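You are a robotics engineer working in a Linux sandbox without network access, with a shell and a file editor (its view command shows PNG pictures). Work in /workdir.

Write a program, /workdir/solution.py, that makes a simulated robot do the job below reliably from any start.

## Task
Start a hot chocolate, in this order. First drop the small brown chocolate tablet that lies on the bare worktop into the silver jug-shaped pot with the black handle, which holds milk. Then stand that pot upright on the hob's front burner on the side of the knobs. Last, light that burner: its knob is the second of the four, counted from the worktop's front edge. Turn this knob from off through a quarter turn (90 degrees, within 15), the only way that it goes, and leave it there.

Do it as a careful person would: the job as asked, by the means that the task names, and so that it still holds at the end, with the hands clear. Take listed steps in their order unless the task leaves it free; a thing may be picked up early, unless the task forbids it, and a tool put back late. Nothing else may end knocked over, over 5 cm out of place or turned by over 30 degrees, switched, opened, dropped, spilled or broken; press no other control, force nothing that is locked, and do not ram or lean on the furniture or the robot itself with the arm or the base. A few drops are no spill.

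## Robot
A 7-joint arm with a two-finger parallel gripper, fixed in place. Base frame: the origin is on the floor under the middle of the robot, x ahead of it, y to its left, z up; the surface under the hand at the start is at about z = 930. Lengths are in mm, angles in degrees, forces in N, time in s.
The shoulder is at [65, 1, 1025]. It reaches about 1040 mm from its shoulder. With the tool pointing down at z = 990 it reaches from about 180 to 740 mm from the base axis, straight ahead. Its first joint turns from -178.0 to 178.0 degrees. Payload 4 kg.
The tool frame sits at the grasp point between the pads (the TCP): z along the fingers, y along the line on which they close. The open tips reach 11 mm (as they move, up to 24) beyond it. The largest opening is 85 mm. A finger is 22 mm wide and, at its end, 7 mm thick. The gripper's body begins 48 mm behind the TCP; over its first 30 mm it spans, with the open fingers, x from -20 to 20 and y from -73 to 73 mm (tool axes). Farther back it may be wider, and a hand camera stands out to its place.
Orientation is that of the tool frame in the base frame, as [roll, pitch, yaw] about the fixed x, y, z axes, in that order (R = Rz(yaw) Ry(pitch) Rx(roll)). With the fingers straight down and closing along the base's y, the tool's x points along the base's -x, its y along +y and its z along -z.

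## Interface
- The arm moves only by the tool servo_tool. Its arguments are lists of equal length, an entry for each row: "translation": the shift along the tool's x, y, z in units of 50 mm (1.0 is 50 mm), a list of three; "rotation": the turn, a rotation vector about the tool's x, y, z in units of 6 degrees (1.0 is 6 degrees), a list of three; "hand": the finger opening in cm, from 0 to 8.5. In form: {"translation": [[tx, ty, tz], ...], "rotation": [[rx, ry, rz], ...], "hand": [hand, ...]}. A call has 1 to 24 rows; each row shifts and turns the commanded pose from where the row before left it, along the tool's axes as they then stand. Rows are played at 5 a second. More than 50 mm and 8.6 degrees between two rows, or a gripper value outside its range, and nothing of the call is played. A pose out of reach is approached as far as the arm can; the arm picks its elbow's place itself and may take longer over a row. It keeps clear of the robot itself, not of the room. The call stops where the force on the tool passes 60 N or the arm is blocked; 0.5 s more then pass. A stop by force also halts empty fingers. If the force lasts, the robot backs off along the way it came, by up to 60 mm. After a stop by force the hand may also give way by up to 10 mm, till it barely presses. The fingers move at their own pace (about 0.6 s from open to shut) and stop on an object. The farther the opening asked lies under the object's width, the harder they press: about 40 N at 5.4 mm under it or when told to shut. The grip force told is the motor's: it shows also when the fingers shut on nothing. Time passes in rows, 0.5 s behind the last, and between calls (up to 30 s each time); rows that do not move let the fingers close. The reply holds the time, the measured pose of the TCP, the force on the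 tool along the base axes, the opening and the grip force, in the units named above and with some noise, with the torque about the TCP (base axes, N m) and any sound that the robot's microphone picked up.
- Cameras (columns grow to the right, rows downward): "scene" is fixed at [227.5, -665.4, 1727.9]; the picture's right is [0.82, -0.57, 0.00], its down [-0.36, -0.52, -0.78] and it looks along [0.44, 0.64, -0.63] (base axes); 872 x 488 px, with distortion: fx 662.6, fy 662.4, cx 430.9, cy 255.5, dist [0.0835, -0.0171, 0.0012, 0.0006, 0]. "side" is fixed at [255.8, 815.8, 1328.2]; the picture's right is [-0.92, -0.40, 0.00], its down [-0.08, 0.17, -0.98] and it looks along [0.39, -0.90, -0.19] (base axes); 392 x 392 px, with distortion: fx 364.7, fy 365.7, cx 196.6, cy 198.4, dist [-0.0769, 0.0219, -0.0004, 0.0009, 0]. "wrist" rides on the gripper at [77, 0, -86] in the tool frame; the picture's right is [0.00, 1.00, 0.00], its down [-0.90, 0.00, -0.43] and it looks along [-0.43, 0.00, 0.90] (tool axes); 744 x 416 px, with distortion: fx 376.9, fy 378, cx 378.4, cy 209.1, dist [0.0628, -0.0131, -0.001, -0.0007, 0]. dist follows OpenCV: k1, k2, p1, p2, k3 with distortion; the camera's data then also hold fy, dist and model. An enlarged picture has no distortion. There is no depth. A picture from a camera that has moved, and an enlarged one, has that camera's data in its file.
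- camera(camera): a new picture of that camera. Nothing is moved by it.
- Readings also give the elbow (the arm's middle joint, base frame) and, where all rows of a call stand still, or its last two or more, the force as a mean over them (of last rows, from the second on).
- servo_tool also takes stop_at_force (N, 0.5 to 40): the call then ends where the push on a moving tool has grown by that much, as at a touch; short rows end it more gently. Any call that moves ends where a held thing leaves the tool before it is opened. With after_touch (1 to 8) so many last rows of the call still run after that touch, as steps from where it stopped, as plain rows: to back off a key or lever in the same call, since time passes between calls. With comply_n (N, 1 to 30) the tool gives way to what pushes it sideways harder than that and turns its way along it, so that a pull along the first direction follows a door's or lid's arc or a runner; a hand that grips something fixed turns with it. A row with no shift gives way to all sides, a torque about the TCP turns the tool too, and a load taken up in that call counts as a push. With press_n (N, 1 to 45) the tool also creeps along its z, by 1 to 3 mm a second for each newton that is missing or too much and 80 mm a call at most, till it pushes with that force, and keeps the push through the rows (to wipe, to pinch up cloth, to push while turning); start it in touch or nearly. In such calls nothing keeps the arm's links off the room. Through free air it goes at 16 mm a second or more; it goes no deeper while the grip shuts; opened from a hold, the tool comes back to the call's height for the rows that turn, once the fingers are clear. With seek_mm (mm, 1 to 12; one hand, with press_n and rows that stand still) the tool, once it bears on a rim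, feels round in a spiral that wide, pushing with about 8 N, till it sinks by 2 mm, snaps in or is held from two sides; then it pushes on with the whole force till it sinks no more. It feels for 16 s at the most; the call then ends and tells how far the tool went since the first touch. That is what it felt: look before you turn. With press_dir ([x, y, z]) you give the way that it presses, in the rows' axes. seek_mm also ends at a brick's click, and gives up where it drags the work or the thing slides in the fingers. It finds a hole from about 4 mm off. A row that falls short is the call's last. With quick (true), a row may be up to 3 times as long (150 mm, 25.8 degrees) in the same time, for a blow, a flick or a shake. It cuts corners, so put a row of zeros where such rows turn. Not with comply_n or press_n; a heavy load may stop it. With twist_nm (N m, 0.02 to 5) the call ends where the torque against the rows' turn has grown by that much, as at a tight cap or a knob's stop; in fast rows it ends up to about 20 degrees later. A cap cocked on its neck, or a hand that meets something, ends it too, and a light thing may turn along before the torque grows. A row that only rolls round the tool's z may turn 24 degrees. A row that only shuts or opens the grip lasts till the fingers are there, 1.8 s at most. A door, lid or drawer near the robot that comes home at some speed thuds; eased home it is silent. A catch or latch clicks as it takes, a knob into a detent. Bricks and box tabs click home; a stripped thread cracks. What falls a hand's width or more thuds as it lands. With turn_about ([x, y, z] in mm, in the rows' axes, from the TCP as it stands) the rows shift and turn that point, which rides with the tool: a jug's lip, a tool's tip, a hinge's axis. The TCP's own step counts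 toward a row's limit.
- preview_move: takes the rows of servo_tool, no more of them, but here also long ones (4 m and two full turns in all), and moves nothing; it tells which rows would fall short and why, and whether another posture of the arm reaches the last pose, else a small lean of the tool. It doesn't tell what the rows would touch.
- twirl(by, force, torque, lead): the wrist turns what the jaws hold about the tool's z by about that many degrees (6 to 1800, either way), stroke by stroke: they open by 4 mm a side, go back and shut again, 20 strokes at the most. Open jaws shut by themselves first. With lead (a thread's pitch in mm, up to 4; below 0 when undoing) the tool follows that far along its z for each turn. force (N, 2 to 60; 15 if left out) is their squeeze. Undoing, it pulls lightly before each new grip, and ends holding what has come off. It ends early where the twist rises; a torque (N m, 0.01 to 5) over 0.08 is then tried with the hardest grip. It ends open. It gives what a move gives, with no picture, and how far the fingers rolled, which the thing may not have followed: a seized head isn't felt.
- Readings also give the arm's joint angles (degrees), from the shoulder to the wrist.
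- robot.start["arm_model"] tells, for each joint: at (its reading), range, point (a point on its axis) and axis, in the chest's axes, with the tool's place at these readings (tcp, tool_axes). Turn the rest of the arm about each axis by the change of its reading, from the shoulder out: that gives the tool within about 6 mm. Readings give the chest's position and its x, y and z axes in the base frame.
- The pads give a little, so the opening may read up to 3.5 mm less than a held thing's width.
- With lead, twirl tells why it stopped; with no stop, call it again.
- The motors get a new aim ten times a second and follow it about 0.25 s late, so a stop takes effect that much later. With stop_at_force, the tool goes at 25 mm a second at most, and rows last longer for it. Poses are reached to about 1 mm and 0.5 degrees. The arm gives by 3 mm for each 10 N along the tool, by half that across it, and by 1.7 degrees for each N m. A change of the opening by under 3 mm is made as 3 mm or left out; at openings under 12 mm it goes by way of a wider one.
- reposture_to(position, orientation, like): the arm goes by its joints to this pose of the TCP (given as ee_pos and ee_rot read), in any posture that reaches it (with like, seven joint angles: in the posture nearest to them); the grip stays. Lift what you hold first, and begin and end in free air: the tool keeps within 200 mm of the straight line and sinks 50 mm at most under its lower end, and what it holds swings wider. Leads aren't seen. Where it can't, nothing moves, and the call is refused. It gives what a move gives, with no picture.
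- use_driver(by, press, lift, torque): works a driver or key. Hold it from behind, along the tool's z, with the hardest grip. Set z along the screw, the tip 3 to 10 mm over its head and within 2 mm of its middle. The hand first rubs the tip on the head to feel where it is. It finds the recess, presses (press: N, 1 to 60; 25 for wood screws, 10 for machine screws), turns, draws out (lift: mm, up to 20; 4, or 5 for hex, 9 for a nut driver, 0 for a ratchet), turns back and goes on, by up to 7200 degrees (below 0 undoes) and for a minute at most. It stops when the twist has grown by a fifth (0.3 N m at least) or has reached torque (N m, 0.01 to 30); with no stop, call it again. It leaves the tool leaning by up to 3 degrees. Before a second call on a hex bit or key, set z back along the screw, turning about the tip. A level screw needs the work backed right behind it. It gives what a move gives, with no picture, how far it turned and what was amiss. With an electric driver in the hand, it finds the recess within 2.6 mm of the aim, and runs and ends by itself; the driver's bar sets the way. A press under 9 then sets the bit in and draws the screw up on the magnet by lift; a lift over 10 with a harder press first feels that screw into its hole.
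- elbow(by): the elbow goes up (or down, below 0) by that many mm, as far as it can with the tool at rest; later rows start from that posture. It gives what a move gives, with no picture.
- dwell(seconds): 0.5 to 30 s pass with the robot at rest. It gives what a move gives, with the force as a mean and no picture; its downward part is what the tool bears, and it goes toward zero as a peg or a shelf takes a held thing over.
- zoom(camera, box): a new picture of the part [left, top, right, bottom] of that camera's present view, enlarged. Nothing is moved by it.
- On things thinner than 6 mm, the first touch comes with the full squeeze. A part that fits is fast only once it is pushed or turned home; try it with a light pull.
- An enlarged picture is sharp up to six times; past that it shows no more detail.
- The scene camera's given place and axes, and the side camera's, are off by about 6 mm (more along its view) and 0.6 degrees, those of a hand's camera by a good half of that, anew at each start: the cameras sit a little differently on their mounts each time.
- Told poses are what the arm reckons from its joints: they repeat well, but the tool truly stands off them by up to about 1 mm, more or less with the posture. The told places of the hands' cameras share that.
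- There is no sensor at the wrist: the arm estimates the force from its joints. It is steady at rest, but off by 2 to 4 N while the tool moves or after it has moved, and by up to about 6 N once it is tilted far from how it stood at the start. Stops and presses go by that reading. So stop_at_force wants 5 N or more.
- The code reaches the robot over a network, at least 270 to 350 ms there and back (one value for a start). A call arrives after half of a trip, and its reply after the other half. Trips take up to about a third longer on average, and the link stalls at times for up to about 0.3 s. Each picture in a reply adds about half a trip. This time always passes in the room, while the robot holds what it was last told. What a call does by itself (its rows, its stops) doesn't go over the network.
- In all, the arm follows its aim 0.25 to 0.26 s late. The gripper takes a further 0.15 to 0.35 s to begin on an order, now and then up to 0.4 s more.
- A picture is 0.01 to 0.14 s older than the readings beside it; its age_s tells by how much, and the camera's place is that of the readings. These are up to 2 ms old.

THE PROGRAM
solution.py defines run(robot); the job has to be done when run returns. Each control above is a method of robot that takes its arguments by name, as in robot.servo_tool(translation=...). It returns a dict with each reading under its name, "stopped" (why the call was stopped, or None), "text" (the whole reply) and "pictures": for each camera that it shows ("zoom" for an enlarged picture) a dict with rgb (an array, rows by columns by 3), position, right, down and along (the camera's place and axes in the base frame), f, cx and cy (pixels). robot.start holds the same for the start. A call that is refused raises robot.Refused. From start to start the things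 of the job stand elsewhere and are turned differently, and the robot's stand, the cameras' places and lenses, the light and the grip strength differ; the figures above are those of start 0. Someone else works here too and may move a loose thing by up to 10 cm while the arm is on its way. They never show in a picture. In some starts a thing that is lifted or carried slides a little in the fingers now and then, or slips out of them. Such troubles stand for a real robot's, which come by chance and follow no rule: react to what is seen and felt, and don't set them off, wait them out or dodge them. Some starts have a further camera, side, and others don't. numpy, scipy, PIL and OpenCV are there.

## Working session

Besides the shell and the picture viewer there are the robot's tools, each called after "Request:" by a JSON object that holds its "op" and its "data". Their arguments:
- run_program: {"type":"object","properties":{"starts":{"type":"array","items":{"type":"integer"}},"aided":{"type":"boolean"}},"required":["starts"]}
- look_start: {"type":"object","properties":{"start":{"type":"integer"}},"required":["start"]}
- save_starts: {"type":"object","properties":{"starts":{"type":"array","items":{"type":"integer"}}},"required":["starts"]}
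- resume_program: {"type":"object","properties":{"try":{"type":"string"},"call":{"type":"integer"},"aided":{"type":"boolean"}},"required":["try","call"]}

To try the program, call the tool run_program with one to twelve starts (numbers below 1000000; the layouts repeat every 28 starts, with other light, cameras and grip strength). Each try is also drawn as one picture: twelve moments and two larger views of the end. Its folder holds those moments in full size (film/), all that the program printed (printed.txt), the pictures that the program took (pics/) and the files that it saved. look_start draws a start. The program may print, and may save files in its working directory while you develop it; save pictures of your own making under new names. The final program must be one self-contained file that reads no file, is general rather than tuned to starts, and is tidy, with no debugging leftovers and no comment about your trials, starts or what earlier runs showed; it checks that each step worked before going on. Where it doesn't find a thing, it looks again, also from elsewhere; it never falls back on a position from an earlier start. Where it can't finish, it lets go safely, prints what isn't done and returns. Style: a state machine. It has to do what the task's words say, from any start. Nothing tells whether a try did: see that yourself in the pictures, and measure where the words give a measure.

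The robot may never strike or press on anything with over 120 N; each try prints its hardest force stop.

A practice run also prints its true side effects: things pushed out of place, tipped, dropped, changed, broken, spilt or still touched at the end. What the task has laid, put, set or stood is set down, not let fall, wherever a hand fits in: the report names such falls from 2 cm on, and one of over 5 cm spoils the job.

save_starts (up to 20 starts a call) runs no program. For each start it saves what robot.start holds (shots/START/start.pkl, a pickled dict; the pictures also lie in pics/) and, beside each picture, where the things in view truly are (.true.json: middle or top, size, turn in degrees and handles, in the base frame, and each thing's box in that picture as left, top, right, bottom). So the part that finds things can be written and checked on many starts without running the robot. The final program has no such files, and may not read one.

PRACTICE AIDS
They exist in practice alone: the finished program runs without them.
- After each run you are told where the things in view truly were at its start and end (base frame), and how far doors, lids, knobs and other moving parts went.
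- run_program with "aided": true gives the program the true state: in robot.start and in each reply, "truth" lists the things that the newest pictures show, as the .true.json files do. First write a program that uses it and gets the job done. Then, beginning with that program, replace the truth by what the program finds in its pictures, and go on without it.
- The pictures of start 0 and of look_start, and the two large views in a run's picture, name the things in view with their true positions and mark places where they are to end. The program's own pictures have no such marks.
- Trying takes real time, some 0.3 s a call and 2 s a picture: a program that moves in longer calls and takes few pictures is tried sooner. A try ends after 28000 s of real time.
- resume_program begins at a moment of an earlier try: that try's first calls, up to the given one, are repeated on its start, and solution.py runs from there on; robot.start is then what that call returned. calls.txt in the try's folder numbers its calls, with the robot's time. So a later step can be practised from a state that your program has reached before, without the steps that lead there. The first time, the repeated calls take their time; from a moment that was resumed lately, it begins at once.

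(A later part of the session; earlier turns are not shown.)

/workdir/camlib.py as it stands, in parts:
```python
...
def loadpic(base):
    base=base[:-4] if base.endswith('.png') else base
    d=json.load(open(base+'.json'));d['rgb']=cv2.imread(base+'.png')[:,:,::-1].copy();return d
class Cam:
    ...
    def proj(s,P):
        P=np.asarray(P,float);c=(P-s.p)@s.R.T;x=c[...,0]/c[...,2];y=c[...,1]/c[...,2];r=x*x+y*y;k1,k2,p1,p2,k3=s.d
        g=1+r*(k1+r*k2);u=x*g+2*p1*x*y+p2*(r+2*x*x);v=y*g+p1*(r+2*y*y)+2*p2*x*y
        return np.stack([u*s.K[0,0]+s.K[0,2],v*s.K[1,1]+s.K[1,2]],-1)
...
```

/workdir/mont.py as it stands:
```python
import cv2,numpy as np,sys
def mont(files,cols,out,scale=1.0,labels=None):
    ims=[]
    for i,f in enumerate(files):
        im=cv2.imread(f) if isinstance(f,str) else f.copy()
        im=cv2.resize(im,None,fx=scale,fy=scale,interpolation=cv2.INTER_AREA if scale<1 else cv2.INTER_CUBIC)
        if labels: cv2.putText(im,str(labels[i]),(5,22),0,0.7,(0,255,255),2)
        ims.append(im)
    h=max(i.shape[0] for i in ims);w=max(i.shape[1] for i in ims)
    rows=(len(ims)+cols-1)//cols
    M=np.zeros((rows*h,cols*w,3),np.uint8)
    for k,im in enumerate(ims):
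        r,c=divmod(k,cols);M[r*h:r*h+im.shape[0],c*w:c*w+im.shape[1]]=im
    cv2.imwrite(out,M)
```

```bash
cd /workdir; grep -v "joints allow" runs/004_start0/printed.txt | cut -c1-260 | head -42; python3 -c "
from mont import *
import glob
f=sorted(glob.glob('runs/004_start0/pics/*.png'))
f=[x for x in f if '/000_' not in x]
z=[x for x in f if 'zoom' in x];w=[x for x in f if 'wrist' in x][:6]
mont(z,5,'v/a.png',1,[x[-13:] for x in z]);mont(w,3,'v/b.png',.8,[x[-13:] for x in w])
cv2.imwrite('v/a.png',np.vstack([cv2.imread('v/a.png'),cv2.copyMakeBorder(cv2.imread('v/b.png'),0,0,0,1960-1785,0)]))"
```

```text
move [ 370.  -54. 1200.] t 1.1 [369.9, -54.7, 1200.2] [179.9, 0.1, 180.0] F [-0.7, -0.3, -1.9] [-0.09, -0.3, 0.02] w 85.2 0.0 q [99.5, -26.3, 69.5, 78.8, 26.0, 108.9, 156.9] None []
rep t 10.8 [400.1, 99.6, 1200.1] [-179.9, 0.1, 0.1] F [-2.3, -0.7, 0.4] [0.14, -0.42, 0.08] w 85.2 0.1 q [22.0, 6.3, 7.1, 71.5, -1.0, 102.3, -15.0] None []
move [ 400.  200. 1200.] t 12.9 [400.6, 199.7, 1199.3] [179.9, -0.3, -13.0] F [0.3, -2.3, -0.1] [0.38, -0.12, -0.09] w 85.2 0.0 q [32.5, 12.0, 2.9, 64.6, -0.3, 103.2, -42.7] None []
move [ 400.  200. 1200.] t 17.6 [399.6, 200.7, 1200.9] [-180.0, 0.0, 76.9] F [1.4, -1.4, 1.0] [0.3, 0.0, 0.05] w 34.8 0.0 q [23.5, 12.6, -9.7, 63.9, 2.1, 103.7, 44.4] None []
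grip t 19.9 [399.6, 200.6, 1201.0] [-180.0, -0.1, 76.9] F [1.5, -1.4, 1.0] [0.29, 0.01, 0.04] w 0.0 32.7 q [23.5, 12.5, -9.7, 63.9, 2.1, 103.7, 44.4] None []
move [ 490.71977232 -192.23210506 1149.71390284] t 24.0 [490.3, -192.5, 1148.9] [169.4, -0.2, 65.9] F [-0.4, -1.2, -0.6] [0.07, -0.37, 0.19] w 40.0 0.0 q [-16.2, 13.7, 11.3, 72.8, -3.4, 83.1, 93.0] None []
move [ 502.92166069 -197.66473577 1081.        ] t 28.1 [503.0, -197.7, 1081.3] [168.7, 0.5, 65.9] F [-0.8, -1.0, 2.2] [0.15, -0.13, 0.04] w 40.0 0.1 q [-16.0, 15.5, 10.7, 82.9, -2.9, 70.5, 92.7] None []
dw t 29.9 [502.9, -197.6, 1081.7] [168.6, 0.5, 65.9] F [-0.8, -1.0, 2.2] [0.15, -0.16, 0.03] w 40.0 0.1 q [-16.0, 15.5, 10.7, 82.9, -2.9, 70.5, 92.7] None []
grip t 31.9 [503.2, -197.9, 1082.1] [168.4, 0.4, 65.7] F [-0.2, -2.8, 1.3] [0.24, -0.26, -0.04] w 4.0 36.0 q [-16.0, 15.3, 10.7, 83.1, -3.0, 70.2, 92.6] None []
{'name': 'chocolate pot', 'centre': [560.0, -195.0, 1013.0], 'size': [179.0, 126.0, 166.0], 'yaw': -117.0, 'tilt': 0, 'foot_top_z': [930.0, 1096.0], 'handles': [[596.0, -124.0, 1040.0]]}
dw t 34.2 [503.1, -197.8, 1082.1] [168.4, 0.4, 65.7] F [-0.5, -3.0, 0.5] [0.26, -0.36, -0.04] w 4.0 36.9 q [-16.0, 15.3, 10.7, 83.1, -3.0, 70.2, 92.6] None []
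move [ 502.92166069 -197.66473577 1111.        ] t 35.8 [503.2, -197.8, 1110.7] [169.3, 0.0, 66.3] F [1.5, -1.2, -5.5] [0.35, 0.18, 0.03] w 4.0 36.7 q [-16.6, 15.6, 10.6, 77.3, -3.5, 76.7, 93.4] None []
dw t 37.7 [503.3, -197.7, 1110.5] [169.3, 0.0, 66.3] F [1.4, -1.1, -5.4] [0.34, 0.18, 0.03] w 4.0 36.5 q [-16.6, 15.6, 10.6, 77.4, -3.5, 76.6, 93.4] None []
{'name': 'chocolate pot', 'centre': [556.0, -193.0, 1038.0], 'size': [179.0, 126.0, 166.0], 'yaw': -115.0, 'tilt': 3, 'foot_top_z': [950.0, 1126.0], 'handles': [[591.0, -120.0, 1063.0]]}
move [ 502.92166069 -197.66473577 1156.        ] t 39.9 [503.1, -197.5, 1156.1] [169.1, 0.0, 65.9] F [-0.8, -0.3, -6.0] [0.04, -0.01, 0.06] w 4.0 37.0 q [-16.9, 15.5, 10.7, 69.2, -3.4, 84.6, 92.9] None []
dw t 45.7 [503.2, -197.4, 1155.9] [169.1, 0.0, 66.0] F [-0.9, -0.5, -6.0] [0.06, 0.0, 0.07] w 4.0 36.6 q [-16.8, 15.5, 10.7, 69.2, -3.4, 84.6, 92.9] None []
{'name': 'chocolate pot', 'centre': [556.0, -193.0, 1084.0], 'size': [179.0, 126.0, 166.0], 'yaw': -115.0, 'tilt': 3, 'foot_top_z': [995.0, 1172.0], 'handles': [[591.0, -121.0, 1109.0]]}
move [ 646.02058941  189.08562479 1156.        ] t 51.5 [644.9, 189.0, 1155.5] [168.7, 0.0, 107.8] F [0.4, -1.9, -5.5] [0.15, 0.13, 0.03] w 4.0 37.1 q [16.1, 37.7, -5.3, 33.6, 3.7, 97.5, 88.6] None []
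dw t 53.3 [645.2, 188.6, 1156.4] [168.7, 0.0, 107.7] F [0.4, -2.9, -6.6] [0.31, 0.03, 0.05] w 4.0 36.7 q [16.1, 37.8, -5.3, 33.4, 3.7, 97.6, 88.6] None []
{'name': 'chocolate pot', 'centre': [682.0, 228.0, 1084.0], 'size': [179.0, 126.0, 166.0], 'yaw': -74.0, 'tilt': 3, 'foot_top_z': [997.0, 1172.0], 'handles': [[660.0, 305.0, 1109.0]]}
move [ 646.02058941  189.08562479 1147.        ] t 55.2 [646.3, 189.7, 1147.6] [169.1, 0.1, 108.2] F [0.1, -1.4, -4.2] [0.12, 0.03, 0.15] w 4.0 36.8 q [16.1, 37.9, -5.4, 34.8, 3.8, 96.4, 89.0] None []
move [ 646.02058941  189.08562479 1143.        ] t 56.4 [645.8, 188.6, 1143.1] [169.1, -0.1, 108.2] F [-0.4, -1.5, -3.2] [0.14, -0.03, 0.08] w 4.0 36.7 q [15.7, 37.5, -5.6, 36.4, 3.6, 95.3, 89.1] None []
move [ 646.02058941  189.08562479 1139.        ] t 57.6 [646.0, 189.8, 1139.2] [168.8, 0.1, 107.8] F [-0.1, -1.9, -5.2] [0.2, -0.05, 0.08] w 4.0 37.1 q [16.0, 37.0, -5.4, 38.1, 3.8, 93.8, 88.4] None []
move [ 646.02058941  189.08562479 1135.        ] t 58.8 [646.0, 188.3, 1136.7] [168.8, 0.0, 108.3] F [0.8, -1.8, -1.6] [0.27, 0.11, 0.08] w 4.0 36.3 q [15.6, 36.8, -5.6, 39.0, 3.7, 93.2, 89.0] None []
move [ 646.02058941  189.08562479 1131.        ] t 60.0 [646.3, 188.7, 1132.9] [168.8, -0.5, 107.7] F [-1.2, -2.4, 3.9] [0.32, -0.18, 0.01] w 4.0 36.6 q [15.4, 36.7, -5.7, 40.0, 3.3, 92.2, 88.5] None []
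move [ 646.02058941  189.08562479 1127.        ] t 61.2 [646.0, 188.0, 1132.1] [168.5, 0.1, 108.0] F [-1.5, -4.7, 8.7] [0.49, -0.23, 0.06] w 4.0 36.7 q [15.6, 36.3, -5.7, 40.9, 3.8, 91.5, 88.7] None []
{'name': 'chocolate pot', 'centre': [685.0, 229.0, 1063.0], 'size': [179.0, 126.0, 166.0], 'yaw': -74.0, 'tilt': 0, 'foot_top_z': [980.0, 1146.0], 'handles': [[664.0, 305.0, 1090.0]]}
grip t 64.9 [646.0, 188.0, 1132.2] [167.9, -0.3, 108.0] F [0.3, -1.7, 0.4] [0.29, 0.0, 0.09] w 40.0 0.1 q [15.2, 35.6, -5.9, 42.2, 3.5, 90.3, 88.7] None []
move [ 635.13238111  185.54783145 1189.89763101] t 66.6 [636.4, 189.2, 1180.4] [170.6, 0.5, 108.0] F [0.7, -2.8, -0.9] [0.43, 0.0, 0.13] w 40.0 0.0 q [17.3, 41.2, -5.0, 21.6, 4.5, 107.8, 89.0] None []
{'name': 'chocolate pot', 'centre': [685.0, 229.0, 1063.0], 'size': [179.0, 126.0, 166.0], 'yaw': -74.0, 'tilt': 0, 'foot_top_z': [980.0, 1146.0], 'handles': [[664.0, 305.0, 1090.0]]}
move [ 620.   15. 1150.] t 72.1 [624.3, 72.0, 1159.9] [-171.2, 9.6, -143.6] F [-0.8, -2.3, 0.6] [0.43, -0.18, 0.13] w 40.0 0.1 q [-15.6, 54.3, -108.9, 49.5, 82.1, 116.9, 175.4] None []
move [ 745.35898385   29.64101615 1044.2740661 ] t 73.1 [623.6, 72.5, 1159.3] [-171.2, 9.5, -143.6] F [0.0, -1.5, 1.1] [0.28, -0.08, 0.12] w 40.0 0.0 q [-15.7, 54.3, -108.8, 49.8, 81.9, 116.9, 175.2] None []
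move [760.  15. 967.] t 74.6 [623.8, 72.6, 1158.6] [-171.2, 9.5, -143.1] F [0.9, -1.5, -0.5] [0.26, -0.02, 0.12] w 40.0 0.0 q [-15.6, 54.8, -109.8, 49.9, 82.8, 117.3, 175.5] None []
grip t 76.4 [624.1, 72.8, 1158.1] [-170.9, 9.6, -143.0] F [0.8, -1.6, 0.0] [0.26, -0.06, 0.13] w 0.0 32.0 q [-15.7, 54.9, -109.8, 50.3, 82.8, 117.2, 175.3] None []
{'name': 'front right burner knob', 'centre': [760.0, 15.0, 951.0], 'handles': [[760.0, 15.0, 959.0]], 'moves': 'turns', 'axis': [0.0, 0.0, 1.0], 'pivot': [760.0, 15.0, 942.0], 'now': 0.0, 'shut_open': [0.0, 160.0]}
move [760.  15. 967.] t 77.9 [629.2, 70.4, 1149.0] [-170.9, 9.6, -142.5] F [-0.7, -1.9, 1.0] [0.34, -0.33, 0.11] w 0.0 32.0 q [-15.9, 56.6, -111.8, 51.3, 85.1, 117.5, 175.4] None []
move [760.  15. 967.] t 78.9 [632.8, 69.1, 1140.4] [-170.6, 10.2, -141.5] F [0.2, -1.7, -0.2] [0.2, -0.22, 0.06] w 0.0 32.4 q [-16.6, 58.5, -114.3, 53.7, 87.2, 117.4, 175.2] None []
move [760.  15. 967.] t 79.9 [633.6, 68.4, 1136.6] [-170.6, 10.2, -141.5] F [-0.9, -2.4, 1.5] [0.29, -0.34, 0.12] w 0.0 31.6 q [-16.8, 58.8, -114.2, 54.2, 87.1, 117.1, 175.0] None []
move [760.  15. 967.] t 80.9 [633.7, 67.3, 1134.6] [-170.6, 10.2, -141.0] F [0.2, -1.4, -0.5] [0.13, -0.25, 0.07] w 0.0 32.3 q [-17.2, 59.0, -114.2, 54.6, 86.9, 116.9, 175.4] None []
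move [760.  15. 967.] t 82.0 [633.4, 66.3, 1133.9] [-171.1, 10.1, -141.1] F [0.7, -1.0, 0.8] [0.07, -0.08, 0.06] w 0.0 32.0 q [-17.3, 59.1, -114.3, 54.4, 86.7, 117.0, 175.5] None []
move [760.  15. 967.] t 83.0 [634.0, 65.8, 1132.7] [-171.1, 10.1, -141.1] F [0.8, -0.5, 1.1] [0.0, -0.03, 0.08] w 0.0 32.1 q [-17.3, 59.5, -115.0, 54.5, 87.4, 117.3, 175.5] None []
{'name': 'front right burner knob', 'centre': [760.0, 15.0, 951.0], 'handles': [[760.0, 15.0, 959.0]], 'moves': 'turns', 'axis': [0.0, 0.0, 1.0], 'pivot': [760.0, 15.0, 942.0], 'now': 0.0, 'shut_open': [0.0, 160.0]}
```

View /workdir/v/a.png

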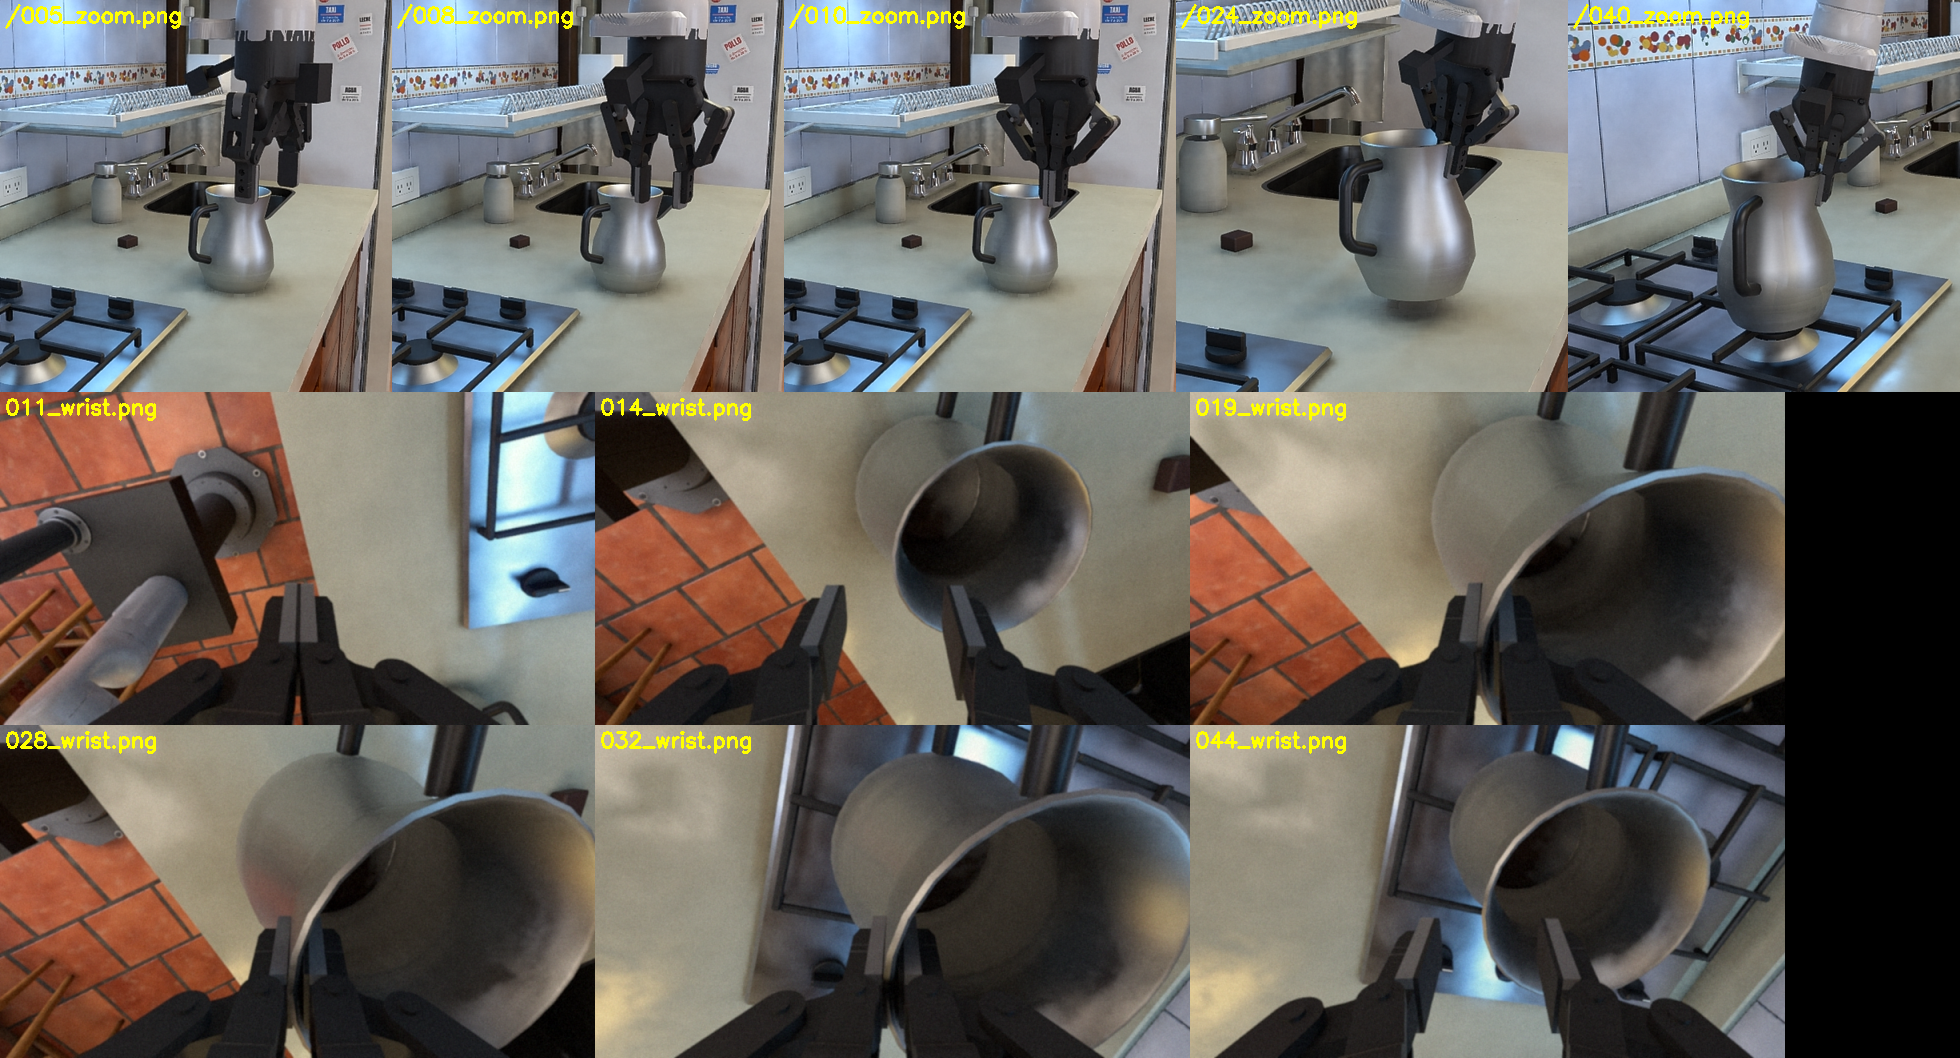

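```bash
cd /workdir; python3 - <<'E'
from camlib import *
from mont import *
def draw(c,lines,box=None,k=1,off=(0,0)):
    im=cv2.resize((255*(c.rgb[:,:,::-1]/255.)**.6).astype(np.uint8),None,fx=k,fy=k,interpolation=cv2.INTER_CUBIC)
    for L in lines:
        u=(c.proj(L)+off+.5)*k-.5;cv2.polylines(im,[(u*16).astype(np.int32)],False,(0,255,0),1,cv2.LINE_AA,4)
    return im if box is None else im[box[1]*k:box[3]*k,box[0]*k:box[2]*k]
t=np.linspace(0,2*np.pi,60)
def circ(x,y,r,z): return np.c_[x+r*np.cos(t),y+r*np.sin(t),0*t+z]
def rect(x,y,a,b,z): return np.array([[x-a,y-b,z],[x+a,y-b,z],[x+a,y+b,z],[x-a,y+b,z],[x-a,y-b,z]])
def knob(x,y): return [circ(x,y,19,942),circ(x,y,19,950),rect(x,y,19,4.5,968),rect(x+12,y,6,1.5,968)]
c=Cam(loadpic('runs/003_start0/pics/017_wrist'));a=draw(c,knob(760,15)+knob(660,15),(20,110,460,300),3)
c=Cam(loadpic('runs/003_start0/pics/009_zoom'));
u=c.proj([760,15,950]);print(u)
b=draw(c,knob(760,15),(360,110,560,300),3,np.array([457,218])-u)
c=Cam(loadpic('runs/003_start0/pics/015_wrist'))
d=draw(c,[rect(695,205,103,103,980),rect(695,205,97,97,980),rect(695,205-62,3,37,980),circ(695,205,30,970),circ(695,205,50,942),rect(695+115,205+55,230,300,940)]+knob(760,15),(100,0,744,330),2)
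cv2.imwrite('v/a.png',np.vstack([np.hstack([a,b]),cv2.copyMakeBorder(d,0,0,0,1920-d.shape[1],0)]))
E
```

```text
[456.23432045 229.40173196]
```

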